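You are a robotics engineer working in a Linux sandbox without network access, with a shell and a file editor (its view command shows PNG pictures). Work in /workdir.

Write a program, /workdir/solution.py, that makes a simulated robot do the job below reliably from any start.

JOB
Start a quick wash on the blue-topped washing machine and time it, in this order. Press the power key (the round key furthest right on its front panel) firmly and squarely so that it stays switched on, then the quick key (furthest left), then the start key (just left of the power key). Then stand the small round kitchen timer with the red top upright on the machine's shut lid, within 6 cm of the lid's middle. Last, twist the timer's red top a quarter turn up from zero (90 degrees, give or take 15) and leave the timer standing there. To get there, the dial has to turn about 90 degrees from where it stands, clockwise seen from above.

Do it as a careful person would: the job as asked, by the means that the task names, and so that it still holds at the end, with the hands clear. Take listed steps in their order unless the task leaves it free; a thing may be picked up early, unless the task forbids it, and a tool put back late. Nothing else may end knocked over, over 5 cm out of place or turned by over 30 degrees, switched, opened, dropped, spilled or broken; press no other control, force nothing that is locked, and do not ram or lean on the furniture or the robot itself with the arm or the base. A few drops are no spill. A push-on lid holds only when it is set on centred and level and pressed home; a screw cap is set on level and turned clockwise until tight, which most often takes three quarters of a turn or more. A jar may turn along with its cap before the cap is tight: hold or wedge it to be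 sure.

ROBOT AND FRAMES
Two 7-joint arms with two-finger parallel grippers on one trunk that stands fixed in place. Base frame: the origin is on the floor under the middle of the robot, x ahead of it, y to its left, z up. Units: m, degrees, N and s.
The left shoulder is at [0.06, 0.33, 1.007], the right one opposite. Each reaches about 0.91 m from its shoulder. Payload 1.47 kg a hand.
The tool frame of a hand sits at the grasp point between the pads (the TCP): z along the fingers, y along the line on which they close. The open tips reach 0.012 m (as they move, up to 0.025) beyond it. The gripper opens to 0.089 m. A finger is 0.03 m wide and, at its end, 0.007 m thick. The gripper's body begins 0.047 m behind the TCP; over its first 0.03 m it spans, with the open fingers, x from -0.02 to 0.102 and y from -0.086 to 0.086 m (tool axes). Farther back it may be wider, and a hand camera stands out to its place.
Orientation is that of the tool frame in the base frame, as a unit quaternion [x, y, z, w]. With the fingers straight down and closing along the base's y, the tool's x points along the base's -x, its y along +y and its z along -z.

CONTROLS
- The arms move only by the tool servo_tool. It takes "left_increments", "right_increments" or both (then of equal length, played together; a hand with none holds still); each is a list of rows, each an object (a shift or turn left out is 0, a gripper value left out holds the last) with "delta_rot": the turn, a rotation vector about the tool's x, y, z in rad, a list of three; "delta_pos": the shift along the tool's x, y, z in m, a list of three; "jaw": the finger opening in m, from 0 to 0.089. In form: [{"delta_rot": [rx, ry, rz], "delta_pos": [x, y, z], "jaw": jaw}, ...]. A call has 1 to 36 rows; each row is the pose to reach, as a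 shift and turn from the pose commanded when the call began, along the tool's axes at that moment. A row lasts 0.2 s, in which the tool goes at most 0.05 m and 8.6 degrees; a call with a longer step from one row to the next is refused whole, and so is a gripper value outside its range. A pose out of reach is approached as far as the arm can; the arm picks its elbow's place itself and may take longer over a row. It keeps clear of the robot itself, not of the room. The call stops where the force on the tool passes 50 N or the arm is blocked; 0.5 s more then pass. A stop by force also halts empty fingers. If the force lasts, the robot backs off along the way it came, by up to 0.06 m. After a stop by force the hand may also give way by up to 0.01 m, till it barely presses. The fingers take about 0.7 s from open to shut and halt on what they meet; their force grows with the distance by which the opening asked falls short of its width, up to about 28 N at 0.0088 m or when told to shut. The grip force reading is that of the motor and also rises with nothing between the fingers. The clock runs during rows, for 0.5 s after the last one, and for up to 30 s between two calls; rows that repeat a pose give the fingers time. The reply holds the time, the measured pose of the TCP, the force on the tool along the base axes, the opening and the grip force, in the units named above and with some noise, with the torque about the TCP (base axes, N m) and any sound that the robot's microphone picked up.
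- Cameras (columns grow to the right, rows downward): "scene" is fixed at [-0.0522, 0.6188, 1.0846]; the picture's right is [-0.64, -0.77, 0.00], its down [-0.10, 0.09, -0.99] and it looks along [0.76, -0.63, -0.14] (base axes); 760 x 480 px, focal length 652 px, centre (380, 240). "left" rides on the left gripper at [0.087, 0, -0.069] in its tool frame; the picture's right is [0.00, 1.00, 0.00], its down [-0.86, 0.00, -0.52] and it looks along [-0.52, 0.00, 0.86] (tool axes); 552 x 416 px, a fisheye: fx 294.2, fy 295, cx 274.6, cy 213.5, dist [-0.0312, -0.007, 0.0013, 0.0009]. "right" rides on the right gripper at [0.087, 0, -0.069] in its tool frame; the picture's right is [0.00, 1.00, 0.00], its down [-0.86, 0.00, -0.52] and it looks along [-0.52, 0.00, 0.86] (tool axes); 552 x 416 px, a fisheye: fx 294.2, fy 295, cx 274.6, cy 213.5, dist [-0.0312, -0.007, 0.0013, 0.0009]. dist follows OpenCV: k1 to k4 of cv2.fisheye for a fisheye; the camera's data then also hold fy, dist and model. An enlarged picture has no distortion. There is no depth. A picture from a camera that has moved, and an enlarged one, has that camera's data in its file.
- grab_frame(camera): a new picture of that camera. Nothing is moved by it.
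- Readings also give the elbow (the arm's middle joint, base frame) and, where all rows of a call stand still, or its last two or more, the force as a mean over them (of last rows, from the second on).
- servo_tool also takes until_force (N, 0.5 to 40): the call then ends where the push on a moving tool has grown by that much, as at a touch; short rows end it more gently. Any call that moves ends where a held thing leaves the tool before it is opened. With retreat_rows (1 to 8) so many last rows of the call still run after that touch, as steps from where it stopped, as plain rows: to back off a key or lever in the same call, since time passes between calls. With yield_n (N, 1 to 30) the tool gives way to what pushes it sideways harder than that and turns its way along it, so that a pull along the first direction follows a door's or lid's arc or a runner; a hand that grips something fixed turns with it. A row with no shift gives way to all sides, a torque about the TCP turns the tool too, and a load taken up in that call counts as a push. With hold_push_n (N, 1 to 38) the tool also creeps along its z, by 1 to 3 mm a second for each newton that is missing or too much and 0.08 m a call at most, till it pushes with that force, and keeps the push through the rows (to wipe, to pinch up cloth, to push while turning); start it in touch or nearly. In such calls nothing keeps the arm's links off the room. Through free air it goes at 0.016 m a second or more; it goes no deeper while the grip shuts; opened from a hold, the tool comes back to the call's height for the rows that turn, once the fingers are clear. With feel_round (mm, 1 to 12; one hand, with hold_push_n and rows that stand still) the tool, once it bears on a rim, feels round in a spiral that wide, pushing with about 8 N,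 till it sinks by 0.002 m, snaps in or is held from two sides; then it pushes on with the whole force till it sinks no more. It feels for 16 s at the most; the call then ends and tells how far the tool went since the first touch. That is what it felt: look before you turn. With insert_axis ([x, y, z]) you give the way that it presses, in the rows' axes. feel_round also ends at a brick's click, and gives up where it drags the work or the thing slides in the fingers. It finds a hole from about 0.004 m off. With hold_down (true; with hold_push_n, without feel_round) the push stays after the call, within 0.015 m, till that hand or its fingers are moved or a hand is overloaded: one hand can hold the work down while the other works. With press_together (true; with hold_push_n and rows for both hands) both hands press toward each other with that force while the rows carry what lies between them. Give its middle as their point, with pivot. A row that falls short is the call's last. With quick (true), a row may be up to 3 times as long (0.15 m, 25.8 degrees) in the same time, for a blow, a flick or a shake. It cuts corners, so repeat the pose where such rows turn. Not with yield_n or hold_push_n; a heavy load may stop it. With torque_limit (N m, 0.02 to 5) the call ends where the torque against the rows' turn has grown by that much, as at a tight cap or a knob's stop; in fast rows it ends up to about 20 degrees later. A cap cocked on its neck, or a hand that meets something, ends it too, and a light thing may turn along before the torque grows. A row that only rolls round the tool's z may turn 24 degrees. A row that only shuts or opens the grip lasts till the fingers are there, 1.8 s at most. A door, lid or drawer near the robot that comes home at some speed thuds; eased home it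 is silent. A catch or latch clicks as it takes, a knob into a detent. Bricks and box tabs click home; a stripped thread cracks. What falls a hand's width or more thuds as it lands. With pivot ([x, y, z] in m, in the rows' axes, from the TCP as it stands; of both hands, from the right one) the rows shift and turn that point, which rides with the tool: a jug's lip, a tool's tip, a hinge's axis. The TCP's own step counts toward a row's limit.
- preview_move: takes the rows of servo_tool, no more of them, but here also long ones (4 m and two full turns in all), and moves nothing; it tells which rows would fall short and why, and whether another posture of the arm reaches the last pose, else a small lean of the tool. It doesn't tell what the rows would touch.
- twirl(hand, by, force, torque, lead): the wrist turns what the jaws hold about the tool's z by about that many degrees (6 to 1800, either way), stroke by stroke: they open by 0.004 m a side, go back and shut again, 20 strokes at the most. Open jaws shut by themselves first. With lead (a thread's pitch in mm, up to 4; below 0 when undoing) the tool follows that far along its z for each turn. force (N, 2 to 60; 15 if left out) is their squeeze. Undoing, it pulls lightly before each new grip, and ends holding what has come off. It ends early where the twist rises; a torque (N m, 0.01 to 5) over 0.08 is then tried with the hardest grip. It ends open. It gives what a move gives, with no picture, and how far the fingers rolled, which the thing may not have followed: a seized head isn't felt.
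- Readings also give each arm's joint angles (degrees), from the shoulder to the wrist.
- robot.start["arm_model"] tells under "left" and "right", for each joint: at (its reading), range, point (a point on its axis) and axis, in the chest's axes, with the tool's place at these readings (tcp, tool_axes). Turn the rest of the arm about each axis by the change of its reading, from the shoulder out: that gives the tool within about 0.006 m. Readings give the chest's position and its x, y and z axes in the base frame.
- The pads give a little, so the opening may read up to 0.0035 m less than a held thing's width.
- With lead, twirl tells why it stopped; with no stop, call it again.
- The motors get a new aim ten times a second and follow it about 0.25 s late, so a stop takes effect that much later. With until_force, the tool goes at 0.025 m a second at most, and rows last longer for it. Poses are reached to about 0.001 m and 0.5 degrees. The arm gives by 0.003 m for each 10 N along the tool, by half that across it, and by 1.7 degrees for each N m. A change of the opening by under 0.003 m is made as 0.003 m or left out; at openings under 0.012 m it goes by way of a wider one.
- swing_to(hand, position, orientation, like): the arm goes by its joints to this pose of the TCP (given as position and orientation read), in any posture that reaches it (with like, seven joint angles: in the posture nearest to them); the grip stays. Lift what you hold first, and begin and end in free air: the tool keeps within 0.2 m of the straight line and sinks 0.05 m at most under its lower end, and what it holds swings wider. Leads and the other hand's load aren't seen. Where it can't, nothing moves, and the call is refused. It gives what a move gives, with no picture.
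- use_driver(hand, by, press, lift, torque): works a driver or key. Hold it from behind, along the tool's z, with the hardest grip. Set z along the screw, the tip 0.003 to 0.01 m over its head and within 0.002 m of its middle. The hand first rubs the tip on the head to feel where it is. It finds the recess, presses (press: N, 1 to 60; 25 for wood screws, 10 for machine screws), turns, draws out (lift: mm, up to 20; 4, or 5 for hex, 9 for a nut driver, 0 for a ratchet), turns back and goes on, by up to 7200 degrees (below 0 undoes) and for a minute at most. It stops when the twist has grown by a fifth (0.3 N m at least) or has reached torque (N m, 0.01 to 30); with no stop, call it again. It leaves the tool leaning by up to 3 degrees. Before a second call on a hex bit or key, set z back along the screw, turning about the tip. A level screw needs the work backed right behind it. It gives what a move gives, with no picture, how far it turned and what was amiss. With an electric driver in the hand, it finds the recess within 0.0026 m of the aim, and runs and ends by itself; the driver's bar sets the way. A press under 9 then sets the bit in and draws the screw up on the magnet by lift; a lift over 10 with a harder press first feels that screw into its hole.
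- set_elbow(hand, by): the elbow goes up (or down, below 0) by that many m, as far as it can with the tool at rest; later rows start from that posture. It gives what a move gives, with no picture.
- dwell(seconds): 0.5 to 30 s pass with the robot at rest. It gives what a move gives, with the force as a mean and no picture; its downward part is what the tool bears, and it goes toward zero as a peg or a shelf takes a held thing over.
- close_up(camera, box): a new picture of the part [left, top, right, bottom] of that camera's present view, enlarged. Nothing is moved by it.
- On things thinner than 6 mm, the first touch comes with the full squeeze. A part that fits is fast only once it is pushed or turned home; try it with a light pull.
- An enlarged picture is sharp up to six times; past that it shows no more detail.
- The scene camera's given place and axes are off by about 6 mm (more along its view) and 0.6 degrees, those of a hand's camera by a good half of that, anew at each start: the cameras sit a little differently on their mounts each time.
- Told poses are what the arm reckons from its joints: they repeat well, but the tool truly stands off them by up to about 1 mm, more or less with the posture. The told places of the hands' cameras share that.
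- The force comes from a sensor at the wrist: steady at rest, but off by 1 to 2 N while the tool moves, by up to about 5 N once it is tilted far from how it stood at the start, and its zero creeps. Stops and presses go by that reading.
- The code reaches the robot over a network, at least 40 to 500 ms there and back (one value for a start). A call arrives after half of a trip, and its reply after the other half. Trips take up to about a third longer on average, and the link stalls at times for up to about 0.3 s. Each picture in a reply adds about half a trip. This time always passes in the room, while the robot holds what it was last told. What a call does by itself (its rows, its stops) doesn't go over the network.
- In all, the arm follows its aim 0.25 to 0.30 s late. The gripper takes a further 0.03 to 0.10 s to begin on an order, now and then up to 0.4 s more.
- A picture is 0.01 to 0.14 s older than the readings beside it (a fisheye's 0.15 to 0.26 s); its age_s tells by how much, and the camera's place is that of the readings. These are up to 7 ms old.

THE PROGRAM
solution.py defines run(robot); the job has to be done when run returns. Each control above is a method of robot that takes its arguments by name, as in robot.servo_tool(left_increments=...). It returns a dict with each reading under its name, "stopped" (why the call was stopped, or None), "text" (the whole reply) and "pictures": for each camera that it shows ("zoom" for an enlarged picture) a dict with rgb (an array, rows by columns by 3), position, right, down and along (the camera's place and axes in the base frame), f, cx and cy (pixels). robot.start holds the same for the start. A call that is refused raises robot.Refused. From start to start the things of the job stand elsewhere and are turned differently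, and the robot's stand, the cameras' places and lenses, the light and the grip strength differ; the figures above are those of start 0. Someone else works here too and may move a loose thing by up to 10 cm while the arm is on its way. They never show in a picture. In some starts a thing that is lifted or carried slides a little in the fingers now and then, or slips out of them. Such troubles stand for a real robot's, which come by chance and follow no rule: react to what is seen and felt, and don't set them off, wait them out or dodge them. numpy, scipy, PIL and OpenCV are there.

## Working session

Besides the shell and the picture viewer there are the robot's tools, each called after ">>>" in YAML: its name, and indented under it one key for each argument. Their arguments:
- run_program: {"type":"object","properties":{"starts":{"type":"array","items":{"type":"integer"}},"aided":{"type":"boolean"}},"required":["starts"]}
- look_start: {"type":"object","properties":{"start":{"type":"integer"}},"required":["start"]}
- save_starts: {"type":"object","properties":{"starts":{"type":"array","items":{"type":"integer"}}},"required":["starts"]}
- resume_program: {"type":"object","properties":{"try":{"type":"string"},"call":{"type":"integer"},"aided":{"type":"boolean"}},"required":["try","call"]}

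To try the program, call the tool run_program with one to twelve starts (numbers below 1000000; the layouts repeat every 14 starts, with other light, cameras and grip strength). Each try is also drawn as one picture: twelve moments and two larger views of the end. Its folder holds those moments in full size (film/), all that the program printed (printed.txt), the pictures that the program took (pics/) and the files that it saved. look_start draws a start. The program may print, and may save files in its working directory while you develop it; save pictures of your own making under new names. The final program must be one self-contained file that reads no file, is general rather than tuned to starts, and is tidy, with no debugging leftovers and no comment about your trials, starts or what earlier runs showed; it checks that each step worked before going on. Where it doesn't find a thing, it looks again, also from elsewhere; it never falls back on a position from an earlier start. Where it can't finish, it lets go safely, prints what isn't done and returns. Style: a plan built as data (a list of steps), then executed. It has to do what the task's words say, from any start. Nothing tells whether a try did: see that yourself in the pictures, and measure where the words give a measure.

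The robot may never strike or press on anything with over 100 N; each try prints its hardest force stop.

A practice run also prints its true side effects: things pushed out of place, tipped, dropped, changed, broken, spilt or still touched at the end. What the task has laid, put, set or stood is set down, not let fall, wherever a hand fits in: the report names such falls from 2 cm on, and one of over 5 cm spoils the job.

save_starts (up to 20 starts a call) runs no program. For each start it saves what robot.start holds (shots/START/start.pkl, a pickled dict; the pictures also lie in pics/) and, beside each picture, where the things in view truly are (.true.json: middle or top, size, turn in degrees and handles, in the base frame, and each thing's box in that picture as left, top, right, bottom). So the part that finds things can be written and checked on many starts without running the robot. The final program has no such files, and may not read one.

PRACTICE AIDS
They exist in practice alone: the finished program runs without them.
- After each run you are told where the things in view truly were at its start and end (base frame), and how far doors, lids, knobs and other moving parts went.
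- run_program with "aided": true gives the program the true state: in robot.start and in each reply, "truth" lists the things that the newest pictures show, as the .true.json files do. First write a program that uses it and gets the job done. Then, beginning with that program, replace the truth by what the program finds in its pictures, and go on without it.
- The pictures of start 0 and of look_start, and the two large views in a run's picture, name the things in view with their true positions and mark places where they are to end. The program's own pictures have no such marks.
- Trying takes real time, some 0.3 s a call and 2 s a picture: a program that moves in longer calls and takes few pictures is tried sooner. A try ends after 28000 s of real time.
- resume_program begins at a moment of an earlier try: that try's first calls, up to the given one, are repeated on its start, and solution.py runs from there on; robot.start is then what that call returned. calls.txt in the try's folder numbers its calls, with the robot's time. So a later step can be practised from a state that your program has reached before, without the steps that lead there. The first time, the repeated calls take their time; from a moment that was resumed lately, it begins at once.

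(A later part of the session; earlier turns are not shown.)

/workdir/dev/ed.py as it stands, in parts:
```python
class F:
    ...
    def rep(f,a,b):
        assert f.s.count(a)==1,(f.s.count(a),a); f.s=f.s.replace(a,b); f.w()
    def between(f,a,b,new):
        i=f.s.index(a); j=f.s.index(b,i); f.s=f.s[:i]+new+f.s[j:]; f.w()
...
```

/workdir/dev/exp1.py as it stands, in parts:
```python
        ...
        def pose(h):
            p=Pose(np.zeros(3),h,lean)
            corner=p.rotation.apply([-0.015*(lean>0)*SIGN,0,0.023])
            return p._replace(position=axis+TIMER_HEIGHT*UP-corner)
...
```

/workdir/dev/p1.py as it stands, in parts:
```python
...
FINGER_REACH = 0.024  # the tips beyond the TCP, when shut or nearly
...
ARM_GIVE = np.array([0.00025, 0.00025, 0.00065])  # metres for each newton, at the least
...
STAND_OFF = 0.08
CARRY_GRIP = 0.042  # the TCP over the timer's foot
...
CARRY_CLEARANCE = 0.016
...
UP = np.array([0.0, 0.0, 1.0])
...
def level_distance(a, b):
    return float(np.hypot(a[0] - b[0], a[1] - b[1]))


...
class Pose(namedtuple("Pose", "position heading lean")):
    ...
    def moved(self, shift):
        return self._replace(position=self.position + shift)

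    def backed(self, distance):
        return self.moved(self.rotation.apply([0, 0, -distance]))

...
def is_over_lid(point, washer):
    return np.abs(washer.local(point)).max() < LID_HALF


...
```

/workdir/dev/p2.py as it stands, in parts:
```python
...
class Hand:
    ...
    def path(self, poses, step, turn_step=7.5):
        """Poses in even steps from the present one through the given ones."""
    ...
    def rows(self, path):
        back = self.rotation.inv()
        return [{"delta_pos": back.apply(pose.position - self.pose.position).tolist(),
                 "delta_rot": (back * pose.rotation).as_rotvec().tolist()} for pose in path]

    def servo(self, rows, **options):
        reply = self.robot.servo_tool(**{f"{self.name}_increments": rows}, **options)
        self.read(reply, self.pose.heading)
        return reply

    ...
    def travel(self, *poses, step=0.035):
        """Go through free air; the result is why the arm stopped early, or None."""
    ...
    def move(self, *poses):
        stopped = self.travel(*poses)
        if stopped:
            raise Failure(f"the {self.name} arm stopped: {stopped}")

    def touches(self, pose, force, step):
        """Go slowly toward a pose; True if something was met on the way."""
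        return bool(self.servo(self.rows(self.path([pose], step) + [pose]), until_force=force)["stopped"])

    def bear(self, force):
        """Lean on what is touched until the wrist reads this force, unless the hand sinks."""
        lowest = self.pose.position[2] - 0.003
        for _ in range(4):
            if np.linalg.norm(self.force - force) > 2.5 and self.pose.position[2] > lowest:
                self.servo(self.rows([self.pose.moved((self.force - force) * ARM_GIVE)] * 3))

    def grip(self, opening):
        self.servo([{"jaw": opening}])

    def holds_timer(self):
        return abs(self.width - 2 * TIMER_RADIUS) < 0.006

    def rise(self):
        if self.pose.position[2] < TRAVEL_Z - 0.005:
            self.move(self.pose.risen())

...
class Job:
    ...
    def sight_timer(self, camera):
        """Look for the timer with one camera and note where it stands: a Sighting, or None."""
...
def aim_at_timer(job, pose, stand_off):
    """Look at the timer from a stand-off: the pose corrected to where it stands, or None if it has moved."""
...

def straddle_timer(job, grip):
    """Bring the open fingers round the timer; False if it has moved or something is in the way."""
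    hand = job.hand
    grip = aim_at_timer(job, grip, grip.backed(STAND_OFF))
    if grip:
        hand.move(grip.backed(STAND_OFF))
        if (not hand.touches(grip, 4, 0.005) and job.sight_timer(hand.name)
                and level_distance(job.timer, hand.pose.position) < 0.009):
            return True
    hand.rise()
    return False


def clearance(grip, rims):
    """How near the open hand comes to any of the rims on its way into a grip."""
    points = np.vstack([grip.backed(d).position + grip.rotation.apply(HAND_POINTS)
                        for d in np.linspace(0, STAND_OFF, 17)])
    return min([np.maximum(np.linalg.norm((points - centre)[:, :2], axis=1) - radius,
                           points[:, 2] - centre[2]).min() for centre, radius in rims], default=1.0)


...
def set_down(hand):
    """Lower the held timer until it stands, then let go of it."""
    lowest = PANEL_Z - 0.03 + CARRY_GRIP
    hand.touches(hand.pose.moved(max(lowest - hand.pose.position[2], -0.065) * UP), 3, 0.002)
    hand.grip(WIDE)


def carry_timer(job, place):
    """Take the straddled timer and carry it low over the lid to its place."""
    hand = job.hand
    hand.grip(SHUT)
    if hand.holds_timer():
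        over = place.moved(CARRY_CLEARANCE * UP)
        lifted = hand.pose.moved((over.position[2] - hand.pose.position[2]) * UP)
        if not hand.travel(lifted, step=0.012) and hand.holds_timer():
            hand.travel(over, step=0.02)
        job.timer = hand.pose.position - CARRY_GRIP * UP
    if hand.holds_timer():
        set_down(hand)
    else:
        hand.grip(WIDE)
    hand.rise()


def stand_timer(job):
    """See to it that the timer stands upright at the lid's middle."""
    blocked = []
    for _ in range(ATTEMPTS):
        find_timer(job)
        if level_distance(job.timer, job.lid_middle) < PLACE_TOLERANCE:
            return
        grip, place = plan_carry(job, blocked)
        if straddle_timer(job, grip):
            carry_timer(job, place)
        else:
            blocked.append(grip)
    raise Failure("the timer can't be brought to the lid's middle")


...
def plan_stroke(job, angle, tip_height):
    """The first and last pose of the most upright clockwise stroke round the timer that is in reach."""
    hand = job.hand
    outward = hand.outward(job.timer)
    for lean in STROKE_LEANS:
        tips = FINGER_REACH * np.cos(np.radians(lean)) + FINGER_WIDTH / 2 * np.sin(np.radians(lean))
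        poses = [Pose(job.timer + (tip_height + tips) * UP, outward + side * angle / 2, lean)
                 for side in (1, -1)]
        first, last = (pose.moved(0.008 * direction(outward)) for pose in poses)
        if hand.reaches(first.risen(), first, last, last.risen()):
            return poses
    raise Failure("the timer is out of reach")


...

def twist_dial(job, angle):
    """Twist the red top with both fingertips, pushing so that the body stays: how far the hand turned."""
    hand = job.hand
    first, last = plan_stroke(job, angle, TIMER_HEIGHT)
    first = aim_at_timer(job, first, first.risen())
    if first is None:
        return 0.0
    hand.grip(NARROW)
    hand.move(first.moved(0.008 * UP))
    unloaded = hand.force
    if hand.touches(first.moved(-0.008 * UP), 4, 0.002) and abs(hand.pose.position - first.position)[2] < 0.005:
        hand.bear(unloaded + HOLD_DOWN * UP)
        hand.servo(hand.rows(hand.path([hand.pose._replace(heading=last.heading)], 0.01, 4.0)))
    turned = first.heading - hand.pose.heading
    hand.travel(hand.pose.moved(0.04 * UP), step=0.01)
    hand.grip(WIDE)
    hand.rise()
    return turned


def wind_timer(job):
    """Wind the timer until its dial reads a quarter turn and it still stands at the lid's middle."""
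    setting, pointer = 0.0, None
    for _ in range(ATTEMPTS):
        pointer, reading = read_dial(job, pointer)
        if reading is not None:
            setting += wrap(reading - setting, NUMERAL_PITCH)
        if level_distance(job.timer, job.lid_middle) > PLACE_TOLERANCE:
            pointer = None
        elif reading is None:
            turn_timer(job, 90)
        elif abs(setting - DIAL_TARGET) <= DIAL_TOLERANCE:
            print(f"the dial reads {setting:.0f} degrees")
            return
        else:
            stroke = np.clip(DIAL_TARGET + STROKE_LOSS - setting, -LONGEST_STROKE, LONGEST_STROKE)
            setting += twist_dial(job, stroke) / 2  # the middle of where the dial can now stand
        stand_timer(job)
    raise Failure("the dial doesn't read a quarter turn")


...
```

```bash
cd /workdir/dev && diff p2.py p2_pinch.py; diff p1.py p1_pinch.py; cat exp3.py; cat dbg.py; cat build.sh; cat sm.sh; cat ed.py
```

```text
24a25
>         self.squeeze = reply[f"{self.name}_finger_force"]
74,75c75,76
<         """Lean on what is touched until the wrist reads this force, unless the hand sinks."""
<         lowest = self.pose.position[2] - 0.003
---
>         """Lean into what is held, or ease off it, until the wrist reads this force or the fingers slide."""
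>         lowest = self.pose.position[2] - 0.001
77c78
<             if np.linalg.norm(self.force - force) > 2.5 and self.pose.position[2] > lowest:
---
>             if np.linalg.norm(self.force - force) > 2 and self.pose.position[2] > lowest:
87,88c88,91
<         if self.pose.position[2] < TRAVEL_Z - 0.005:
<             self.move(self.pose.risen())
---
>         """Draw the fingers back, up to a height at which they clear everything on the washer."""
>         height = TRAVEL_Z - self.pose.position[2]
>         if height > 0.005:
>             self.move(self.pose.backed(height / np.cos(np.radians(self.pose.lean))))
188c191
<     on_key = Pose(key + FINGER_REACH * UP, job.washer.yaw, 0.0)
---
>     on_key = Pose(key + SHUT_TIP * UP, job.washer.yaw, 0.0)
248,256d250
< def aim_at_timer(job, pose, stand_off):
<     """Look at the timer from a stand-off: the pose corrected to where it stands, or None if it has moved."""
<     expected = job.timer
<     job.hand.move(stand_off)
<     if job.sight_timer(job.hand.name) and level_distance(job.timer, expected) < 0.015:
<         return pose.moved(job.timer - expected)
<     return None
< 
< 
259,265c253,261
<     hand = job.hand
<     grip = aim_at_timer(job, grip, grip.backed(STAND_OFF))
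<     if grip:
<         hand.move(grip.backed(STAND_OFF))
<         if (not hand.touches(grip, 4, 0.005) and job.sight_timer(hand.name)
<                 and level_distance(job.timer, hand.pose.position) < 0.009):
<             return True
---
>     hand, expected = job.hand, job.timer
>     hand.move(grip.backed(STAND_OFF))
>     if not job.sight_timer(hand.name) or level_distance(job.timer, expected) > 0.015:
>         return False
>     grip = grip.moved(job.timer - expected)
>     hand.move(grip.backed(STAND_OFF))
>     if (not hand.touches(grip, 4, 0.005) and job.sight_timer(hand.name)
>             and level_distance(job.timer, hand.pose.position) < 0.009):
>         return True
342c338
< def read_dial(job, near):
---
> def read_dial(job, near=None):
345c341
<     The look begins on the side of the bearing `near`, if given. What can't be seen is None.
---
>     The look begins on the side of the bearing `near`. What can't be seen is None.
356,359c352,355
<         if sighting:
<             pointer, numerals = pointer_bearing(sighting), numeral_bearing(sighting)
<             if pointer is not None and numerals is not None:
<                 return pointer, pointer - numerals
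---
>         pointer = pointer_bearing(sighting) if sighting else None
>         if pointer is not None:
>             numerals = numeral_bearing(sighting)
>             return pointer, None if numerals is None else pointer - numerals
364c360
<     """The first and last pose of the most upright clockwise stroke round the timer that is in reach."""
---
>     """The first and last pose of the most upright stroke in reach, clockwise by the angle or half of it."""
367c363
<     for lean in STROKE_LEANS:
---
>     for stroke, lean in product((angle, angle / 2), TWIST_LEANS):
369c365
<         poses = [Pose(job.timer + (tip_height + tips) * UP, outward + side * angle / 2, lean)
---
>         poses = [Pose(job.timer + (tip_height + tips) * UP, outward + side * stroke / 2, lean)
372c368
<         if hand.reaches(first.risen(), first, last, last.risen()):
---
>         if hand.reaches(last.backed(STAND_OFF), last, first, first.backed(STAND_OFF)):
374c370
<     raise Failure("the timer is out of reach")
---
>     raise Failure("the dial is out of reach")
380c376
<     first, last = plan_stroke(job, angle, DIAL_BOTTOM / 3)
---
>     first, last = plan_stroke(job, angle, DIAL_BOTTOM / 2)
389c385
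<     """Twist the red top with both fingertips, pushing so that the body stays: how far the hand turned."""
---
>     """Turn the dial clockwise, pushing down so that the timer's body stays: how far the hand turned."""
391,393c387,388
<     first, last = plan_stroke(job, angle, TIMER_HEIGHT)
<     first = aim_at_timer(job, first, first.risen())
<     if first is None:
---
>     first, last = plan_stroke(job, angle, DIAL_BOTTOM + 0.007)
>     if not straddle_timer(job, last):
395,399c390,398
<     hand.grip(NARROW)
<     hand.move(first.moved(0.008 * UP))
<     unloaded = hand.force
<     if hand.touches(first.moved(-0.008 * UP), 4, 0.002) and abs(hand.pose.position - first.position)[2] < 0.005:
<         hand.bear(unloaded + HOLD_DOWN * UP)
---
>     # A pinch at each end of the stroke centres the timer on the hand's turning axis.
>     hand.grip(SHUT)
>     hand.grip(WIDE)
>     hand.move(hand.pose._replace(heading=first.heading))
>     hand.grip(SHUT)
>     turned = 0.0
>     if hand.holds_timer():
>         start, unloaded = hand.pose, hand.force
>         hand.bear(unloaded + min(HOLD_DOWN, PAD_FRICTION * hand.squeeze) * UP)
401,402c400,401
<     turned = first.heading - hand.pose.heading
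<     hand.travel(hand.pose.moved(0.04 * UP), step=0.01)
---
>         hand.bear(unloaded)
>         turned = start.heading - hand.pose.heading
407a407,411
> def nearest_setting(estimate, reading):
>     """The setting nearest to an estimate that agrees with a reading of the dial, if there is one."""
>     return estimate if reading is None else estimate + wrap(reading - estimate, NUMERAL_PITCH)
> 
> 
413,415c417,419
<         if reading is not None:
<             setting += wrap(reading - setting, NUMERAL_PITCH)
<         if level_distance(job.timer, job.lid_middle) > PLACE_TOLERANCE:
---
>         stood, far_side = job.timer, job.hand.outward(job.timer)
>         side = 0.0 if pointer is None else wrap(pointer - far_side)
>         if level_distance(stood, job.lid_middle) > PLACE_TOLERANCE + 0.01:
417,421c421,424
<         elif reading is None:
<             turn_timer(job, 90)
<         elif abs(setting - DIAL_TARGET) <= DIAL_TOLERANCE:
<             print(f"the dial reads {setting:.0f} degrees")
<             return
---
>         elif abs(side) < POINTER_HIDDEN:
>             angle = -90.0 if side > 0 else 90.0
>             turn_timer(job, angle)
>             pointer = far_side + side - angle
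423,424c426,432
<             stroke = np.clip(DIAL_TARGET + STROKE_LOSS - setting, -LONGEST_STROKE, LONGEST_STROKE)
<             setting += twist_dial(job, stroke) / 2  # the middle of where the dial can now stand
---
>             setting = nearest_setting(setting, reading)
>             turned = twist_dial(job, np.clip(DIAL_TARGET - setting, -100, 100))
>             if turned:
>                 after, reading = read_dial(job, pointer)
>                 if level_distance(job.timer, stood) < 0.03:  # take off what the body turned along
>                     turned += wrap((far_side if after is None else after) - pointer)
>                 setting, pointer = nearest_setting(setting + turned, reading), after
426c434,437
<     raise Failure("the dial doesn't read a quarter turn")
---
>         if abs(setting - DIAL_TARGET) <= DIAL_TOLERANCE:
>             print(f"the dial stands at {setting:.0f} degrees")
>             return
>     raise Failure(f"the dial stands at {setting:.0f} degrees")
40,41c40,41
< FINGER_REACH = 0.024  # the tips beyond the TCP, when shut or nearly
< SHUT, NARROW, WIDE = 0.0, 0.036, 0.085
---
> SHUT_TIP, FINGER_REACH = 0.024, 0.019  # the tips beyond the TCP: shut, and holding the timer
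> SHUT, WIDE = 0.0, 0.085
53a54
> POINTER_HIDDEN = 65  # so near to that line, the pointer is too hard to see
56c57
< CARRY_LEANS, STROKE_LEANS = (35.0, 45.0), (0.0, 12.0, 22.0, 32.0, 42.0)
---
> CARRY_LEANS, TWIST_LEANS = (35.0, 45.0), (0.0, 12.0, 22.0, 32.0, 42.0)
59,62c60,61
< HOLD_DOWN = 25.0
< LONGEST_STROKE = 50.0  # under the numerals' pitch, so that the next reading is unambiguous
< STROKE_LOSS = 5.0  # to slip, and to the wound timer running back
< DIAL_TARGET, DIAL_TOLERANCE = 91.0, 7.0
---
> HOLD_DOWN, PAD_FRICTION = 19.0, 0.75  # the push on the dial, and the most for each newton of grip
> DIAL_TARGET, DIAL_TOLERANCE = 93.0, 6.0  # a little over, as the timer runs back once it is wound
116,119d114
< 
<     def risen(self):
<         """Backed up to a height at which the fingers clear everything on the washer."""
<         return self.backed((TRAVEL_Z - self.position[2]) / np.cos(np.radians(self.lean)))

def truth(robot):
    T={}
    for t in robot.grab_frame(camera="right").get("truth") or []: T[t["name"]]=t
    t=T["kitchen timer"]; return np.array(t["centre"])-[0,0,.017], t["yaw"], T["dial"]["now"], t["tilt"]
def run(robot):
    hand=Hand(robot,"right")
    hand.move(hand.pose.moved(0.01*UP))
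    k=0
    for force,ramp,lean,tip in product((16,19),(0,0.003),LEANS,(0.042,0.048)):
        foot,yaw,dial,_=truth(robot)
        angle=50 if dial<200 else -50
        k+=1
        out=hand.outward(foot)
        tips = 0.019 * np.cos(np.radians(lean)) + FINGER_WIDTH / 2 * np.sin(np.radians(lean))
        first,last=[Pose(foot+0.0015*direction(k*100.)+(tip+tips)*UP,out+s*angle/2,lean) for s in (1,-1)]
        hand.move(first.risen()); hand.move(first.backed(0.01),first)
        un=hand.force
        hand.grip(SHUT)
        z0=hand.pose.position[2]
        for _ in range(4):
            if np.linalg.norm(hand.force-un-force*UP)>2 and hand.pose.position[2]>z0-0.001:
                hand.servo(hand.rows([hand.pose.moved((hand.force-un-force*UP)*ARM_GIVE)]*3))
        f0=hand.force; p0=hand.pose
        r=hand.servo(hand.rows(hand.path([hand.pose.moved(-ramp*UP)._replace(heading=last.heading)], 0.01, 4.0)))
        f1=hand.force; turned=p0.heading-hand.pose.heading; z1=hand.pose.position[2]
        hand.bear(un); hand.grip(WIDE); hand.rise()
        foot2,yaw2,dial2,tilt=truth(robot)
        print((force,ramp,lean,tip),f"sink {(z0-p0.position[2])*1000:.1f}->{(z0-z1)*1000:.1f} F{f0[2]-un[2]:.1f}->{f1[2]-un[2]:.1f} g{r['right_finger_force']} hand {turned:.0f} dial {dial2-dial:.0f} body {wrap(yaw2-yaw):.0f} sh {np.linalg.norm(foot2-foot)*1000:.0f}",'STOP' if r['stopped'] else '')
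LEANS=(0,22)


# ======== development logging
import functools, time as _time
_plain_run = run
import builtins as _b
_LOG = open("log.txt", "w")
def print(*a, **k):
    _b.print(*a, file=_LOG, flush=True)
    s = str(a[0]) if a else ""
    if s.startswith(("stopped", "not done", "the dial", "the hands")): _b.print(*a)
_T = {}
def _f(x, n=3):
    if isinstance(x, Sighting): return f"S({_f(x.foot,4)},{x.misfit*1000:.2f})"
    if isinstance(x, dict): return "pic"
    if isinstance(x, Job): return ""
    if isinstance(x, Hand): return x.name
    if isinstance(x, np.ndarray): return str(np.round(x, n).tolist()) if x.size < 8 else f"arr{x.shape}"
    if isinstance(x, (tuple, list)): return "(" + ",".join(_f(a, n) for a in x) + ")"
    if isinstance(x, (float, np.floating)): return f"{x:.{n}f}"
    return str(x)
class _Log:
    def __init__(s, r): s.r = r; s.start = r.start; s.Refused = r.Refused; s.n = 0; s.t = 0; s.up(r.start)
    def up(s, r):
        s.t = r.get("t", s.t)
        for t in r.get("truth") or []: _T[t["name"]] = t
    def __getattr__(s, name):
        def call(**kw):
            s.n += 1
            try: r = getattr(s.r, name)(**kw)
            except s.Refused as e: print("  REFUSED", name, e); raise
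            s.up(r)
            if name == "servo_tool":
                h = "left" if "left_increments" in kw else "right"; rows = kw[h + "_increments"]
                ex = [l[:230] for l in r["text"].split("\n") if not l.startswith(("left", "right", "chest", "t:", "head"))]
                print(f"  #{s.n} t{r['t']} {h[0]} n{len(rows)} {rows[-1].get('jaw','')} {[ (k[:6],v) for k,v in kw.items() if k in ('until_force','hold_push_n')] or ''} at{r[h+'_position']} F{r[h+'_contact_force']} T{r[h+'_ft_torque'][2]} w{r[h+'_width']}/{r[h+'_finger_force']} q{[round(a) for a in r[h+'_joint angles']]}", ex or "")
            if name == "preview_move" and "fall short" in r["text"]: print(f"  #{s.n} preview:", r["text"][:170].replace("\n", " "))
            return r
        return call
def _trace(fn, tr=None):
    @functools.wraps(fn)
    def g(*a, **k):
        out = fn(*a, **k)
        print(f" {fn.__name__}{_f(a) if not tr else ''} -> {_f(out)}", tr(out) if tr else "")
        return out
    return g
def _tt(out):
    t = _T.get("kitchen timer")
    if not t: return ""
    foot = np.array(t["centre"]) - [0, 0, .017]
    return f"TRUE {_f(foot)} ptr {(t['yaw']-90)%360} tilt {t['tilt']} dial {_T.get('dial',{}).get('now')}" + (f" err {np.round((out.foot-foot)*1000,1)}" if isinstance(out, Sighting) else "")
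def _tk(out):
    return str([np.round((out - np.array(t["handles"][0])) * 1000, 1).tolist() for n, t in _T.items() if "key" in n and level_distance(t["centre"], out) < .03])
for _n in "search_washer is_lit likeness find_rims plan_carry plan_stroke mount_error washer_from_camera turn_timer straddle_timer twist_dial push_key pointer_bearing numeral_bearing".split(): globals()[_n] = _trace(globals()[_n])
locate_key = _trace(locate_key, _tk); read_dial = _trace(read_dial, _tt); Job.sight_timer = _trace(Job.sight_timer, _tt)
_fw = fit_washer
def fit_washer(p, w, steps, *a, **k):
    out = _fw(p, w, steps, *a, **k)
    if steps[0] == .004: print(" fit_washer", _f(out))
    return out
def run(robot): _plain_run(_Log(robot))
#!/bin/bash
cd /workdir; cat dev/p1.py dev/p2.py > dev/sol.py
if [ "$1" = dbg ]; then cat dev/sol.py dev/dbg.py > solution.py; else cp dev/sol.py solution.py; fi
python3 -c "import ast;ast.parse(open('/workdir/solution.py').read())" && wc -l solution.py
#!/bin/bash
for r in "$@"; do echo == $r; grep -E "likeness|push_key.*False|read_dial|twist_dial|turn_timer|straddle_timer.*False|sight_timer -> None|stopped|plan_carry|REFUSED|plan_stroke" /workdir/runs/$r/log.txt | grep -v "changed by as much" | cut -c1-200; done
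class F:
    def __init__(f,n): f.p='/workdir/dev/'+n; f.s=open(f.p).read()
    def rep(f,a,b):
        assert f.s.count(a)==1,(f.s.count(a),a); f.s=f.s.replace(a,b); f.w()
    def between(f,a,b,new):
        i=f.s.index(a); j=f.s.index(b,i); f.s=f.s[:i]+new+f.s[j:]; f.w()
    def w(f): open(f.p,'w').write(f.s)
```

```bash
cd /workdir/runs && ls | tr '\n' ' '; echo; for r in 010_* 011_* 012_* 014_*; do echo == $r; awk '/straddle_timer/ && !s {s=1; n=0; print substr($0,1,110); next} s==1 && n<5 {n++; print substr($0,1,135) " " substr($0,index($0,"] [")+2,90)}' $r/log.txt | sed -E 's/q\[[^]]*\]//' | cut -c1-170 | sed -n '3,5p'; done 2>/dev/null | head -120
```

```text
002_start0 003_start0 004_start0 005_start0 006_start0 007_start0 008_start0 009_start0 009_start1 010_start0 010_start1 010_start3 011_start2 011_start3 011_start5 011_start6 012_start10 012_start11 012_start12 012_start13 012_start4 012_start7 012_start8 012_start9 013_start13 014_start13 014_start2 014_start23 014_start3 014_start5 014_start9 015_start13 016_start23 017_start13 018_start13 
== 010_start0
== 010_start1
== 010_start3
== 011_start2
== 011_start3
== 011_start5
== 011_start6
== 012_start10
== 012_start11
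== 012_start12
== 012_start13
== 012_start4
== 012_start7
== 012_start8
== 012_start9
== 014_start13
  #72 t100.0 l n6   at[0.7413, 0.2, 0.9379] F[1.5, 0.0, -3.3] T-0.06 w0.0616/20.7    #72 t100.0 l n6   at[0.7413, 0.2, 0.9379] F[1.5, 0.0, -3.3] T-0.06 w0.0616/20.7 q[8, 
  #73 t104.5 l n19   at[0.68, -0.1236, 0.9384] F[1.7, -0.1, -2.8] T-0.08 w0.0616/21.0    #73 t104.5 l n19   at[0.68, -0.1236, 0.9384] F[1.7, -0.1, -2.8] T-0.08 w0.0616/21
  #74 t107.4 l n33  [('until_', 3)] at[0.6799, -0.1233, 0.922] F[1.8, 0.0, -1.4] T-0.07 w0.0616/21.3  ["sto ["stopped in row 12 (left hand): the force on the tool changed
== 014_start2
  #65 t93.8 r n6   at[0.8554, -0.3931, 0.9381] F[0.5, -0.3, -0.8] T0.02 w0.0621/21.1    #65 t93.8 r n6   at[0.8554, -0.3931, 0.9381] F[0.5, -0.3, -0.8] T0.02 w0.0621/21.1
  #66 t98.8 r n21   at[0.5369, -0.5707, 0.9394] F[0.6, -0.5, 0.1] T0.01 w0.0621/21.0    #66 t98.8 r n21   at[0.5369, -0.5707, 0.9394] F[0.6, -0.5, 0.1] T0.01 w0.0621/21.0
  #67 t101.7 r n34  [('until_', 3)] at[0.5377, -0.5713, 0.9232] F[0.9, -1.1, 1.7] T0.05 w0.0621/20.8  ["stop ["stopped in row 11 (right hand): the force on the tool chang
== 014_start23
  #72 t100.5 l n6   at[0.7716, 0.2655, 0.9372] F[0.2, 0.7, -0.9] T-0.06 w0.0616/27.7    #72 t100.5 l n6   at[0.7716, 0.2655, 0.9372] F[0.2, 0.7, -0.9] T-0.06 w0.0616/27.7
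  #73 t105.7 l n20   at[0.7297, -0.0725, 0.9394] F[0.1, -0.5, 2.6] T-0.08 w0.0612/27.4    #73 t105.7 l n20   at[0.7297, -0.0725, 0.9394] F[0.1, -0.5, 2.6] T-0.08 w0.0612/
  #74 t106.8 l n34  [('until_', 3)] at[0.7298, -0.072, 0.9394] F[0.7, 0.2, 2.0] T-0.09 w0.0612/27.3  ["st ["stopped in row 2 (left hand): the force on the tool changed by
== 014_start3
  #72 t119.6 l n6   at[0.8405, 0.244, 0.9374] F[0.1, -0.1, -1.3] T-0.02 w0.0611/27.9    #72 t119.6 l n6   at[0.8405, 0.244, 0.9374] F[0.1, -0.1, -1.3] T-0.02 w0.0611/27.9
  #73 t124.3 l n19   at[0.782, -0.0748, 0.939] F[0.0, -0.2, -1.9] T0.0 w0.0611/28.0    #73 t124.3 l n19   at[0.782, -0.0748, 0.939] F[0.0, -0.2, -1.9] T0.0 w0.0611/28.0 q
  #74 t127.5 l n33  [('until_', 3)] at[0.7824, -0.0755, 0.9217] F[0.2, -0.9, 0.5] T0.02 w0.0611/27.8  ["stop ["stopped in row 12 (left hand): the force on the tool change
== 014_start5
  #72 t111.6 l n6   at[0.7096, 0.2559, 0.9378] F[-0.7, -0.6, -2.0] T0.04 w0.0612/20.0    #72 t111.6 l n6   at[0.7096, 0.2559, 0.9378] F[-0.7, -0.6, -2.0] T0.04 w0.0612/20
  #73 t116.2 l n19   at[0.7339, -0.0751, 0.9393] F[0.3, -0.8, 2.4] T0.05 w0.0616/19.5    #73 t116.2 l n19   at[0.7339, -0.0751, 0.9393] F[0.3, -0.8, 2.4] T0.05 w0.0616/19
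  #74 t117.5 l n34  [('until_', 3)] at[0.7338, -0.075, 0.9393] F[-0.5, -0.3, 1.2] T0.06 w0.0616/20.3  ["stop ["stopped in row 3 (left hand): the force on the tool changed
== 014_start9
  #72 t98.0 l n6   at[0.771, 0.2642, 0.9375] F[0.4, -0.4, -1.9] T-0.02 w0.0616/19.7    #72 t98.0 l n6   at[0.771, 0.2642, 0.9375] F[0.4, -0.4, -1.9] T-0.02 w0.0616/19.7 q
  #73 t102.7 l n20   at[0.7283, -0.0739, 0.9382] F[0.4, -0.5, -1.7] T0.02 w0.0616/19.8    #73 t102.7 l n20   at[0.7283, -0.0739, 0.9382] F[0.4, -0.5, -1.7] T0.02 w0.0616/
  #74 t105.5 l n33  [('until_', 3)] at[0.729, -0.0741, 0.9227] F[-0.3, -0.1, 0.7] T0.02 w0.0616/19.4  ["s ["stopped in row 11 (left hand): the force on the tool changed b
```

```bash
cd /workdir/dev && cp p1.py p1_push.py && cp p2.py p2_push.py && python3 - <<'E'
from ed import F
a=F('p1.py')
a.rep('''FINGER_REACH = 0.024  # the tips beyond the TCP, when shut or nearly
SHUT, NARROW, WIDE = 0.0, 0.036, 0.085''','''SHUT_REACH, HOLD_REACH = 0.024, 0.019  # the tips beyond the TCP: shut, and holding the timer
SHUT, WIDE = 0.0, 0.085''')
a.rep('''HOLD_DOWN = 25.0
''','''DIAL_GRIP = 0.046  # the fingertips over the timer's foot
HOLD_DOWN = 19.0  # the push that keeps the timer's body from turning along
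STROKE_SINK = 0.003  # keeps up that push while the pads creep down the dial
''')
b=F('p2.py')
b.between('    def bear(self, force):','    def grip(','''    def bear(self, force):
        """Lean into what is held, or ease off it, until the wrist reads this force or the fingers slide."""
        lowest = self.pose.position[2] - 0.001
        for _ in range(4):
            if np.linalg.norm(self.force - force) > 2 and self.pose.position[2] > lowest:
                self.servo(self.rows([self.pose.moved((self.force - force) * ARM_GIVE)] * 3))

''')
b.rep('key + FINGER_REACH * UP','key + SHUT_REACH * UP')
b.rep('tips = FINGER_REACH *','tips = HOLD_REACH *')
b.between('def aim_at_timer(','def clearance(','''def straddle_timer(job, grip):
    """Bring the open fingers round the timer; False if it has moved or something is in the way."""
    hand, expected = job.hand, job.timer
    hand.move(grip.backed(STAND_OFF))
    if job.sight_timer(hand.name) and level_distance(job.timer, expected) < 0.015:
        grip = grip.moved(job.timer - expected)
        hand.move(grip.backed(STAND_OFF))
        if (not hand.touches(grip, 4, 0.005) and job.sight_timer(hand.name)
                and level_distance(job.timer, hand.pose.position) < 0.009):
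            return True
    hand.rise()
    return False


''')
b.between('def carry_timer(','def stand_timer(','''def cross_lid_edge(job, over):
    """Lift the held timer and feel it across the lid's edge, higher where it snags: the pose to go on to."""
    hand = job.hand
    for _ in range(3):
        lifted = hand.pose.moved((over.position[2] - hand.pose.position[2]) * UP)
        if hand.travel(lifted, step=0.012) or not hand.holds_timer():
            break
        brink = next(pose for pose in hand.path([over], 0.01) if is_over_lid(pose.position, job.washer))
        if not hand.touches(brink, 5, 0.015):
            return over
        if not hand.holds_timer():
            break
        over = over.moved(CARRY_CLEARANCE * UP)
    return None


def carry_timer(job, place):
    """Take the straddled timer and carry it low over the lid to its place."""
    hand = job.hand
    hand.grip(SHUT)
    if hand.holds_timer():
        over = cross_lid_edge(job, place.moved(CARRY_CLEARANCE * UP))
        if over and hand.holds_timer():
            hand.travel(over, step=0.02)
        job.timer = hand.pose.position - CARRY_GRIP * UP
    if hand.holds_timer():
        set_down(hand)
    else:
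        hand.grip(WIDE)
    hand.rise()


''')
b.between('def twist_dial(','def wind_timer(','''def twist_dial(job, angle):
    """Turn the dial clockwise, pushing down so that the timer's body stays: how far the hand turned."""
    hand = job.hand
    first, last = plan_stroke(job, angle, DIAL_GRIP)
    if not straddle_timer(job, first):
        return 0.0
    unloaded = hand.force
    hand.grip(SHUT)
    if hand.holds_timer():
        hand.bear(unloaded + HOLD_DOWN * UP)
        end = hand.pose.moved(-STROKE_SINK * UP)._replace(heading=last.heading)
        hand.servo(hand.rows(hand.path([end], 0.01, 4.0)))
        hand.bear(unloaded)
    turned = first.heading - hand.pose.heading
    hand.grip(WIDE)
    hand.rise()
    return turned


''')
E
./build.sh dbg
```

```text
981 solution.py
```

View /workdir/start0/pics/000_scene.png

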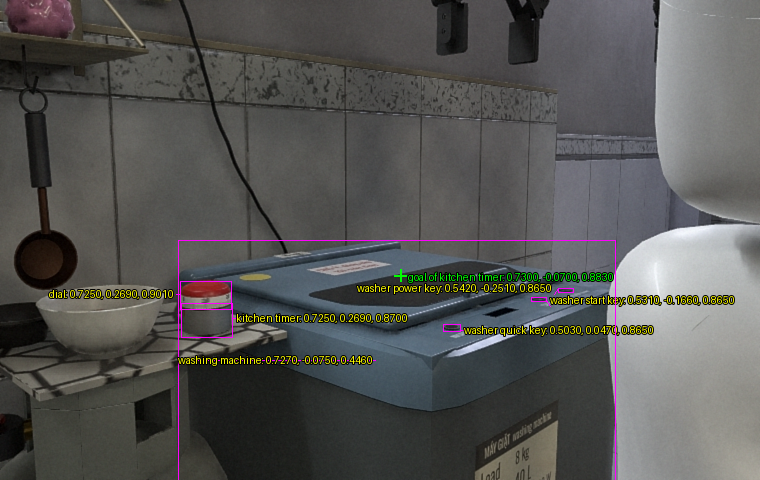

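>>> run_program:
  starts: [13,9,23,3,2,8]
  aided: true

```text
start 13: the program ran to its end; ended at 197 s after 148 calls; force stops 0; side effects: none; picture: runs/019_start13/film.png
truly, at the start (base frame, m): washer power key middle [0.492, -0.301, 0.865], slid to -0.0 (shut 0.0, open 0.002); washer quick key middle [0.453, -0.003, 0.865], slid to -0.0 (shut 0.0, open 0.002); washer start key middle [0.481, -0.216, 0.865], slid to -0.0 (shut 0.0, open 0.002); kitchen timer middle [0.742, 0.199, 0.87], turned -171.0 degrees; washing machine middle [0.677, -0.125, 0.446], turned -83.0 degrees; dial middle [0.742, 0.199, 0.901], turned to 0.0 degrees (shut 0.0, open 355.0); fried fish piece middle [0.645, 0.348, 0.884], turned -90.0 degrees
truly, at the end (base frame, m): washer power key middle [0.492, -0.301, 0.865], slid to -0.0 (shut 0.0, open 0.002); washer quick key middle [0.453, -0.003, 0.865], slid to -0.0 (shut 0.0, open 0.002); washer start key middle [0.481, -0.216, 0.865], slid to -0.0 (shut 0.0, open 0.002); kitchen timer middle [0.673, -0.121, 0.897], turned -175.0 degrees; washing machine middle [0.677, -0.125, 0.446], turned -83.0 degrees; dial middle [0.673, -0.121, 0.928], turned to 90.5 degrees (shut 0.0, open 355.0); prawn cracker packet middle [0.702, 0.474, 1.281], turned -165.0 degrees; leftovers bowl middle [0.667, 0.348, 0.885], turned -87.0 degrees; ladle middle [0.747, 0.388, 1.038], turned -83.0 degrees; sweets packet middle [0.779, 0.367, 1.247], turned -83.0 degrees; pebble tile middle [0.714, 0.304, 0.848], turned -84.0 degrees; bamboo basket middle [0.757, 0.556, 1.249], turned -83.0 degrees
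truly, parts that move: washer power key slides from 0 (shut) to 2 (open) mm: -0 at the start, -0 to -0 on the way, -0 at the end; washer quick key slides from 0 (shut) to 2 (open) mm: -0 at the start, -0 to -0 on the way, -0 at the end; washer start key slides from 0 (shut) to 2 (open) mm: -0 at the start, -0 to -0 on the way, -0 at the end; dial turns from 0 (shut) to 355 (open) degrees: 0 at the start, 0 to 92 on the way, 90.5 at the end; washer lid turns from 0 (shut) to 92 (open) degrees: -0 at the start, -0 to -0 on the way, -0 at the end
the dial reads 90 degrees

start 9: the program ran to its end; ended at 188 s after 148 calls; force stops 0; side effects: none; picture: runs/019_start9/film.png
truly, at the start (base frame, m): washer power key middle [0.542, -0.251, 0.865], slid to -0.0 (shut 0.0, open 0.002); washer quick key middle [0.503, 0.047, 0.865], slid to -0.0 (shut 0.0, open 0.002); washer start key middle [0.531, -0.166, 0.865], slid to -0.0 (shut 0.0, open 0.002); kitchen timer middle [0.773, 0.265, 0.87], turned -158.0 degrees; washing machine middle [0.727, -0.075, 0.446], turned -83.0 degrees; dial middle [0.773, 0.265, 0.901], turned to 0.0 degrees (shut 0.0, open 355.0)
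truly, at the end (base frame, m): washer power key middle [0.542, -0.251, 0.865], slid to -0.0 (shut 0.0, open 0.002); washer quick key middle [0.503, 0.047, 0.865], slid to -0.0 (shut 0.0, open 0.002); washer start key middle [0.531, -0.166, 0.865], slid to -0.0 (shut 0.0, open 0.002); kitchen timer middle [0.721, -0.075, 0.897], turned -153.0 degrees; washing machine middle [0.727, -0.075, 0.446], turned -83.0 degrees; dial middle [0.721, -0.075, 0.928], turned to 91.2 degrees (shut 0.0, open 355.0); leftovers bowl middle [0.717, 0.397, 0.885], turned -87.0 degrees; prawn cracker packet middle [0.752, 0.524, 1.281], turned -165.0 degrees
truly, parts that move: washer power key slides from 0 (shut) to 2 (open) mm: -0 at the start, -0 to -0 on the way, -0 at the end; washer quick key slides from 0 (shut) to 2 (open) mm: -0 at the start, -0 to -0 on the way, -0 at the end; washer start key slides from 0 (shut) to 2 (open) mm: -0 at the start, -0 to -0 on the way, -0 at the end; dial turns from 0 (shut) to 355 (open) degrees: 0 at the start, 0 to 92.6 on the way, 91.2 at the end; washer lid turns from 0 (shut) to 92 (open) degrees: -0 at the start, -0 to -0 on the way, -0 at the end
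the dial reads 91 degrees

start 23: the program ran to its end; ended at 197 s after 151 calls; force stops 0; side effects: none; picture: runs/019_start23/film.png
truly, at the start (base frame, m): washer power key middle [0.542, -0.251, 0.865], slid to -0.0 (shut 0.0, open 0.002); washer quick key middle [0.503, 0.047, 0.865], slid to -0.0 (shut 0.0, open 0.002); washer start key middle [0.531, -0.166, 0.865], slid to -0.0 (shut 0.0, open 0.002); kitchen timer middle [0.773, 0.265, 0.87], turned -158.0 degrees; washing machine middle [0.727, -0.075, 0.446], turned -83.0 degrees; dial middle [0.773, 0.265, 0.901], turned to 0.0 degrees (shut 0.0, open 355.0)
truly, at the end (base frame, m): washer power key middle [0.542, -0.251, 0.865], slid to -0.0 (shut 0.0, open 0.002); washer quick key middle [0.503, 0.047, 0.865], slid to -0.0 (shut 0.0, open 0.002); washer start key middle [0.531, -0.166, 0.865], slid to -0.0 (shut 0.0, open 0.002); kitchen timer middle [0.734, -0.076, 0.897], turned -155.0 degrees; washing machine middle [0.727, -0.075, 0.446], turned -83.0 degrees; dial middle [0.734, -0.076, 0.928], turned to 90.4 degrees (shut 0.0, open 355.0); leftovers bowl middle [0.717, 0.397, 0.885], turned -87.0 degrees; prawn cracker packet middle [0.752, 0.524, 1.281], turned -165.0 degrees
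truly, parts that move: washer power key slides from 0 (shut) to 2 (open) mm: -0 at the start, -0 to -0 on the way, -0 at the end; washer quick key slides from 0 (shut) to 2 (open) mm: -0 at the start, -0 to -0 on the way, -0 at the end; washer start key slides from 0 (shut) to 2 (open) mm: -0 at the start, -0 to -0 on the way, -0 at the end; dial turns from 0 (shut) to 355 (open) degrees: 0 at the start, 0 to 91.9 on the way, 90.4 at the end; washer lid turns from 0 (shut) to 92 (open) degrees: -0 at the start, -0 to -0 on the way, -0 at the end
the dial reads 91 degrees

start 3: the program ran to its end; ended at 241 s after 158 calls; force stops 0; side effects: none; picture: runs/019_start3/film.png
truly, at the start (base frame, m): washer power key middle [0.592, -0.251, 0.865], slid to -0.0 (shut 0.0, open 0.002); washer quick key middle [0.553, 0.047, 0.865], slid to -0.0 (shut 0.0, open 0.002); washer start key middle [0.581, -0.166, 0.865], slid to -0.0 (shut 0.0, open 0.002); kitchen timer middle [0.842, 0.244, 0.87], turned 56.0 degrees; washing machine middle [0.777, -0.075, 0.446], turned -83.0 degrees; dial middle [0.842, 0.244, 0.901], turned to 0.0 degrees (shut 0.0, open 355.0)
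truly, at the end (base frame, m): washer power key middle [0.592, -0.251, 0.865], slid to -0.0 (shut 0.0, open 0.002); washer quick key middle [0.553, 0.047, 0.865], slid to -0.0 (shut 0.0, open 0.002); washer start key middle [0.581, -0.166, 0.865], slid to -0.0 (shut 0.0, open 0.002); kitchen timer middle [0.781, -0.08, 0.897], turned 52.0 degrees; washing machine middle [0.777, -0.075, 0.446], turned -83.0 degrees; dial middle [0.781, -0.08, 0.928], turned to 92.4 degrees (shut 0.0, open 355.0)
truly, parts that move: washer power key slides from 0 (shut) to 2 (open) mm: -0 at the start, -0 to -0 on the way, -0 at the end; washer quick key slides from 0 (shut) to 2 (open) mm: -0 at the start, -0 to -0 on the way, -0 at the end; washer start key slides from 0 (shut) to 2 (open) mm: -0 at the start, -0 to -0 on the way, -0 at the end; dial turns from 0 (shut) to 355 (open) degrees: 0 at the start, 0 to 94.4 on the way, 92.4 at the end; washer lid turns from 0 (shut) to 92 (open) degrees: -0 at the start, -0 to -0 on the way, -0 at the end; gas regulator tap turns from 0 (shut) to 90 (open) degrees: 90 at the start, 90 to 90 on the way, 90 at the end; washer drum turns from 0 (shut) to 360 (open) degrees: 1151.8 at the start, 1151.8 to 1151.8 on the way, 1151.8 at the end
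the dial reads 93 degrees

start 2: the program ran to its end; ended at 242 s after 184 calls; force stops 0; side effects: none; picture: runs/019_start2/film.png
truly, at the start (base frame, m): washer power key middle [0.277, -0.561, 0.865], slid to -0.0 (shut 0.0, open 0.002); washer quick key middle [0.46, -0.323, 0.865], slid to -0.0 (shut 0.0, open 0.002); washer start key middle [0.329, -0.493, 0.865], slid to -0.0 (shut 0.0, open 0.002); kitchen timer middle [0.855, -0.397, 0.87], turned 136.0 degrees; washing machine middle [0.532, -0.567, 0.446], turned -128.0 degrees; dial middle [0.855, -0.397, 0.901], turned to 0.0 degrees (shut 0.0, open 355.0); washer lid middle [0.55, -0.581, 0.873], turned to -0.0 degrees (shut 0.0, open 92.0)
truly, at the end (base frame, m): washer power key middle [0.277, -0.561, 0.865], slid to -0.0 (shut 0.0, open 0.002); washer quick key middle [0.46, -0.323, 0.865], slid to -0.0 (shut 0.0, open 0.002); washer start key middle [0.329, -0.493, 0.865], slid to -0.0 (shut 0.0, open 0.002); kitchen timer middle [0.529, -0.574, 0.897], turned 123.0 degrees; washing machine middle [0.532, -0.567, 0.446], turned -128.0 degrees; dial middle [0.529, -0.574, 0.928], turned to 91.8 degrees (shut 0.0, open 355.0); washer lid middle [0.55, -0.581, 0.873], turned to -0.0 degrees (shut 0.0, open 92.0)
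truly, parts that move: washer power key slides from 0 (shut) to 2 (open) mm: -0 at the start, -0 to -0 on the way, -0 at the end; washer quick key slides from 0 (shut) to 2 (open) mm: -0 at the start, -0 to -0 on the way, -0 at the end; washer start key slides from 0 (shut) to 2 (open) mm: -0 at the start, -0 to -0 on the way, -0 at the end; dial turns from 0 (shut) to 355 (open) degrees: 0 at the start, 0 to 93.4 on the way, 91.8 at the end; washer lid turns from 0 (shut) to 92 (open) degrees: -0 at the start, -0 to -0 on the way, -0 at the end; washer drum turns from 0 (shut) to 360 (open) degrees: 1020.8 at the start, 1020.8 to 1020.8 on the way, 1020.8 at the end
the dial reads 92 degrees

start 8: the program ran to its end; ended at 189 s after 144 calls; force stops 0; side effects: none; picture: runs/019_start8/film.png
truly, at the start (base frame, m): washer power key middle [0.242, -0.525, 0.865], slid to -0.0 (shut 0.0, open 0.002); washer quick key middle [0.425, -0.287, 0.865], slid to -0.0 (shut 0.0, open 0.002); washer start key middle [0.294, -0.458, 0.865], slid to -0.0 (shut 0.0, open 0.002); kitchen timer middle [0.786, -0.328, 0.87], turned -36.0 degrees; washing machine middle [0.497, -0.532, 0.446], turned -128.0 degrees; dial middle [0.786, -0.328, 0.901], turned to 0.0 degrees (shut 0.0, open 355.0)
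truly, at the end (base frame, m): washer power key middle [0.242, -0.525, 0.865], slid to -0.0 (shut 0.0, open 0.002); washer quick key middle [0.425, -0.287, 0.865], slid to -0.0 (shut 0.0, open 0.002); washer start key middle [0.294, -0.458, 0.865], slid to -0.0 (shut 0.0, open 0.002); kitchen timer middle [0.497, -0.532, 0.897], turned -62.0 degrees; washing machine middle [0.497, -0.532, 0.446], turned -128.0 degrees; dial middle [0.497, -0.532, 0.928], turned to 92.5 degrees (shut 0.0, open 355.0); washer lid middle [0.515, -0.546, 0.873], turned to -0.0 degrees (shut 0.0, open 92.0)
truly, parts that move: washer power key slides from 0 (shut) to 2 (open) mm: -0 at the start, -0 to -0 on the way, -0 at the end; washer quick key slides from 0 (shut) to 2 (open) mm: -0 at the start, -0 to -0 on the way, -0 at the end; washer start key slides from 0 (shut) to 2 (open) mm: -0 at the start, -0 to -0 on the way, -0 at the end; dial turns from 0 (shut) to 355 (open) degrees: 0 at the start, 0 to 94 on the way, 92.5 at the end; washer lid turns from 0 (shut) to 92 (open) degrees: -0 at the start, -0 to -0 on the way, -0 at the end; washer drum turns from 0 (shut) to 360 (open) degrees: 1176.7 at the start, 1176.7 to 1176.7 on the way, 1176.7 at the end
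the dial reads 93 degrees
```

```bash
cd /workdir && for s in 13 9 23 3 2 8; do dev/sm.sh 019_start$s | grep -E "==|read_dial|twist|turn_timer|False|None|stopped|plan_carry" | cut -c1-170; grep -A1 -B1 "until_', 5" runs/019_start$s/log.txt | sed -E 's/q\[[^]]*\]//' | cut -c1-200 | sed -n '2,3p'; done
```

```text
== 019_start13
 plan_carry(,()) -> (([0.741, 0.2, 0.894],-20.846,35.000),([0.681, -0.123, 0.922],-36.127,35.000)) 
 read_dial -> (97.000,119.424) TRUE [0.676, -0.12, 0.88] ptr 98.0 tilt 0 dial 0.8
 twist_dial(,50.000) -> 50.027 
 read_dial -> (96.000,105.644) TRUE [0.675, -0.12, 0.88] ptr 97.0 tilt 0 dial 47.0
 twist_dial(,50.000) -> 49.621 
 read_dial -> (95.000,90.364) TRUE [0.673, -0.121, 0.88] ptr 95.0 tilt 0 dial 90.9
  #73 t104.0 l n8  [('until_', 5)] at[0.73, 0.1433, 0.9387] F[1.6, 1.0, -0.8] T-0.07 w0.0612/21.0  ["stopped in row 5 (left hand): the force on the tool changed by as much as was asked; the commanded 
  #74 t105.5 l n4   at[0.73, 0.1426, 0.9529] F[1.3, 0.4, -3.0] T-0.07 w0.0612/20.5  
== 019_start9
 plan_carry(,()) -> (([0.771, 0.264, 0.893],-45.315,35.000),([0.73, -0.074, 0.922],-31.108,35.000)) 
 read_dial -> (119.000,120.246) TRUE [0.723, -0.07, 0.88] ptr 119.0 tilt 0 dial 0.9
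 twist_dial(,50.000) -> 49.651 
 read_dial -> (118.000,107.097) TRUE [0.722, -0.072, 0.88] ptr 118.0 tilt 0 dial 47.2
 twist_dial(,48.903) -> 48.346 
 read_dial -> (117.000,90.521) TRUE [0.721, -0.075, 0.88] ptr 117.0 tilt 0 dial 91.6
  #73 t103.7 l n9  [('until_', 5)] at[0.758, 0.149, 0.9376] F[0.4, -0.6, -1.6] T0.02 w0.0616/19.9  
  #74 t107.7 l n14   at[0.7295, -0.0751, 0.9391] F[0.3, -2.0, 2.2] T0.03 w0.0616/19.6  
== 019_start23
 plan_carry(,()) -> (([0.772, 0.265, 0.894],-45.248,35.000),([0.732, -0.072, 0.922],-30.910,35.000)) 
 read_dial -> (122.000,121.321) TRUE [0.733, -0.072, 0.88] ptr 121.0 tilt 0 dial 0.6
 twist_dial(,50.000) -> 50.097 
 read_dial -> (118.000,106.561) TRUE [0.734, -0.074, 0.88] ptr 117.0 tilt 0 dial 46.0
 twist_dial(,49.439) -> 49.382 
 read_dial -> (116.000,91.384) TRUE [0.734, -0.076, 0.88] ptr 115.0 tilt 0 dial 90.9
  #73 t106.2 l n9  [('until_', 5)] at[0.7572, 0.1457, 0.9379] F[0.4, 0.8, -1.0] T-0.09 w0.0616/27.8  
  #74 t109.5 l n13   at[0.7326, -0.0719, 0.9392] F[1.0, 0.3, 1.6] T-0.05 w0.0612/26.6  
== 019_start3
 plan_carry(,()) -> (([0.84, 0.243, 0.893],-26.344,35.000),([0.781, -0.075, 0.922],-29.316,35.000)) 
 read_dial -> (324.000,300.766) TRUE [0.783, -0.076, 0.88] ptr 323.0 tilt 0 dial 0.1
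 twist_dial(,50.000) -> 50.327 
 read_dial -> (323.000,348.159) TRUE [0.782, -0.078, 0.88] ptr 322.0 tilt 0 dial 48.1
 twist_dial(,47.841) -> 47.558 
 read_dial -> (322.000,332.683) TRUE [0.781, -0.08, 0.88] ptr 322.0 tilt 0 dial 92.8
  #73 t124.2 l n8  [('until_', 5)] at[0.8224, 0.1482, 0.9377] F[0.3, -0.4, -1.6] T0.02 w0.0611/28.3  
  #74 t127.9 l n14   at[0.7801, -0.0754, 0.9383] F[-0.1, -0.4, -1.5] T0.02 w0.0611/28.1  
== 019_start2
 sight_timer -> None TRUE [0.855, -0.397, 0.853] ptr 46.0 tilt 0 dial 0.0
 plan_carry(,()) -> (([0.855, -0.392, 0.894],-4.492,35.000),([0.535, -0.571, 0.922],-26.839,35.000)) 
 read_dial -> (23.000,-0.487) TRUE [0.534, -0.573, 0.88] ptr 24.0 tilt 0 dial 0.0
 sight_timer -> None TRUE [0.508, -0.667, 0.88] ptr 25.0 tilt 0 dial 0.0
 straddle_timer(,([0.535, -0.57, 0.945],-1.812,0.000)) -> False 
 twist_dial(,50.000) -> 0.000 
 plan_carry(,()) -> (([0.509, -0.665, 0.922],-36.714,35.000),([0.535, -0.571, 0.922],-26.839,35.000)) 
 read_dial -> (34.000,59.329) TRUE [0.535, -0.574, 0.88] ptr 35.0 tilt 0 dial 0.0
 twist_dial(,50.000) -> 50.095 
 read_dial -> (34.000,46.580) TRUE [0.532, -0.574, 0.88] ptr 34.0 tilt 0 dial 47.1
 twist_dial(,49.420) -> 49.138 
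 read_dial -> (32.000,31.592) TRUE [0.529, -0.574, 0.88] ptr 33.0 tilt 0 dial 92.2
  #66 t99.2 r n10  [('until_', 5)] at[0.7425, -0.4548, 0.9381] F[0.9, -0.4, -0.2] T0.01 w0.0621/20.6  
  #67 t102.7 r n14   at[0.5355, -0.5696, 0.9386] F[0.5, -0.8, -0.1] T0.04 w0.0621/20.7  
== 019_start8
 sight_timer -> None TRUE [0.786, -0.328, 0.853] ptr 234.0 tilt 0 dial 0.0
 sight_timer -> None TRUE [0.786, -0.328, 0.853] ptr 234.0 tilt 0 dial 0.0
 plan_carry(,()) -> (([0.786, -0.328, 0.895],0.144,35.000),([0.502, -0.533, 0.922],-24.606,35.000)) 
 read_dial -> (209.000,179.678) TRUE [0.503, -0.534, 0.88] ptr 208.0 tilt 0 dial 0.0
 twist_dial(,50.000) -> 49.900 
 read_dial -> (209.000,228.285) TRUE [0.499, -0.533, 0.88] ptr 209.0 tilt 0 dial 48.7
 twist_dial(,47.715) -> 47.350 
 read_dial -> (209.000,212.549) TRUE [0.497, -0.532, 0.88] ptr 208.0 tilt 0 dial 92.9
  #68 t97.2 r n9  [('until_', 5)] at[0.6883, -0.3982, 0.9378] F[0.0, 0.0, -1.9] T0.02 w0.0621/26.0  
  #69 t100.9 r n14   at[0.5012, -0.5325, 0.9374] F[0.2, 0.0, -1.7] T0.01 w0.0621/26.1  
```

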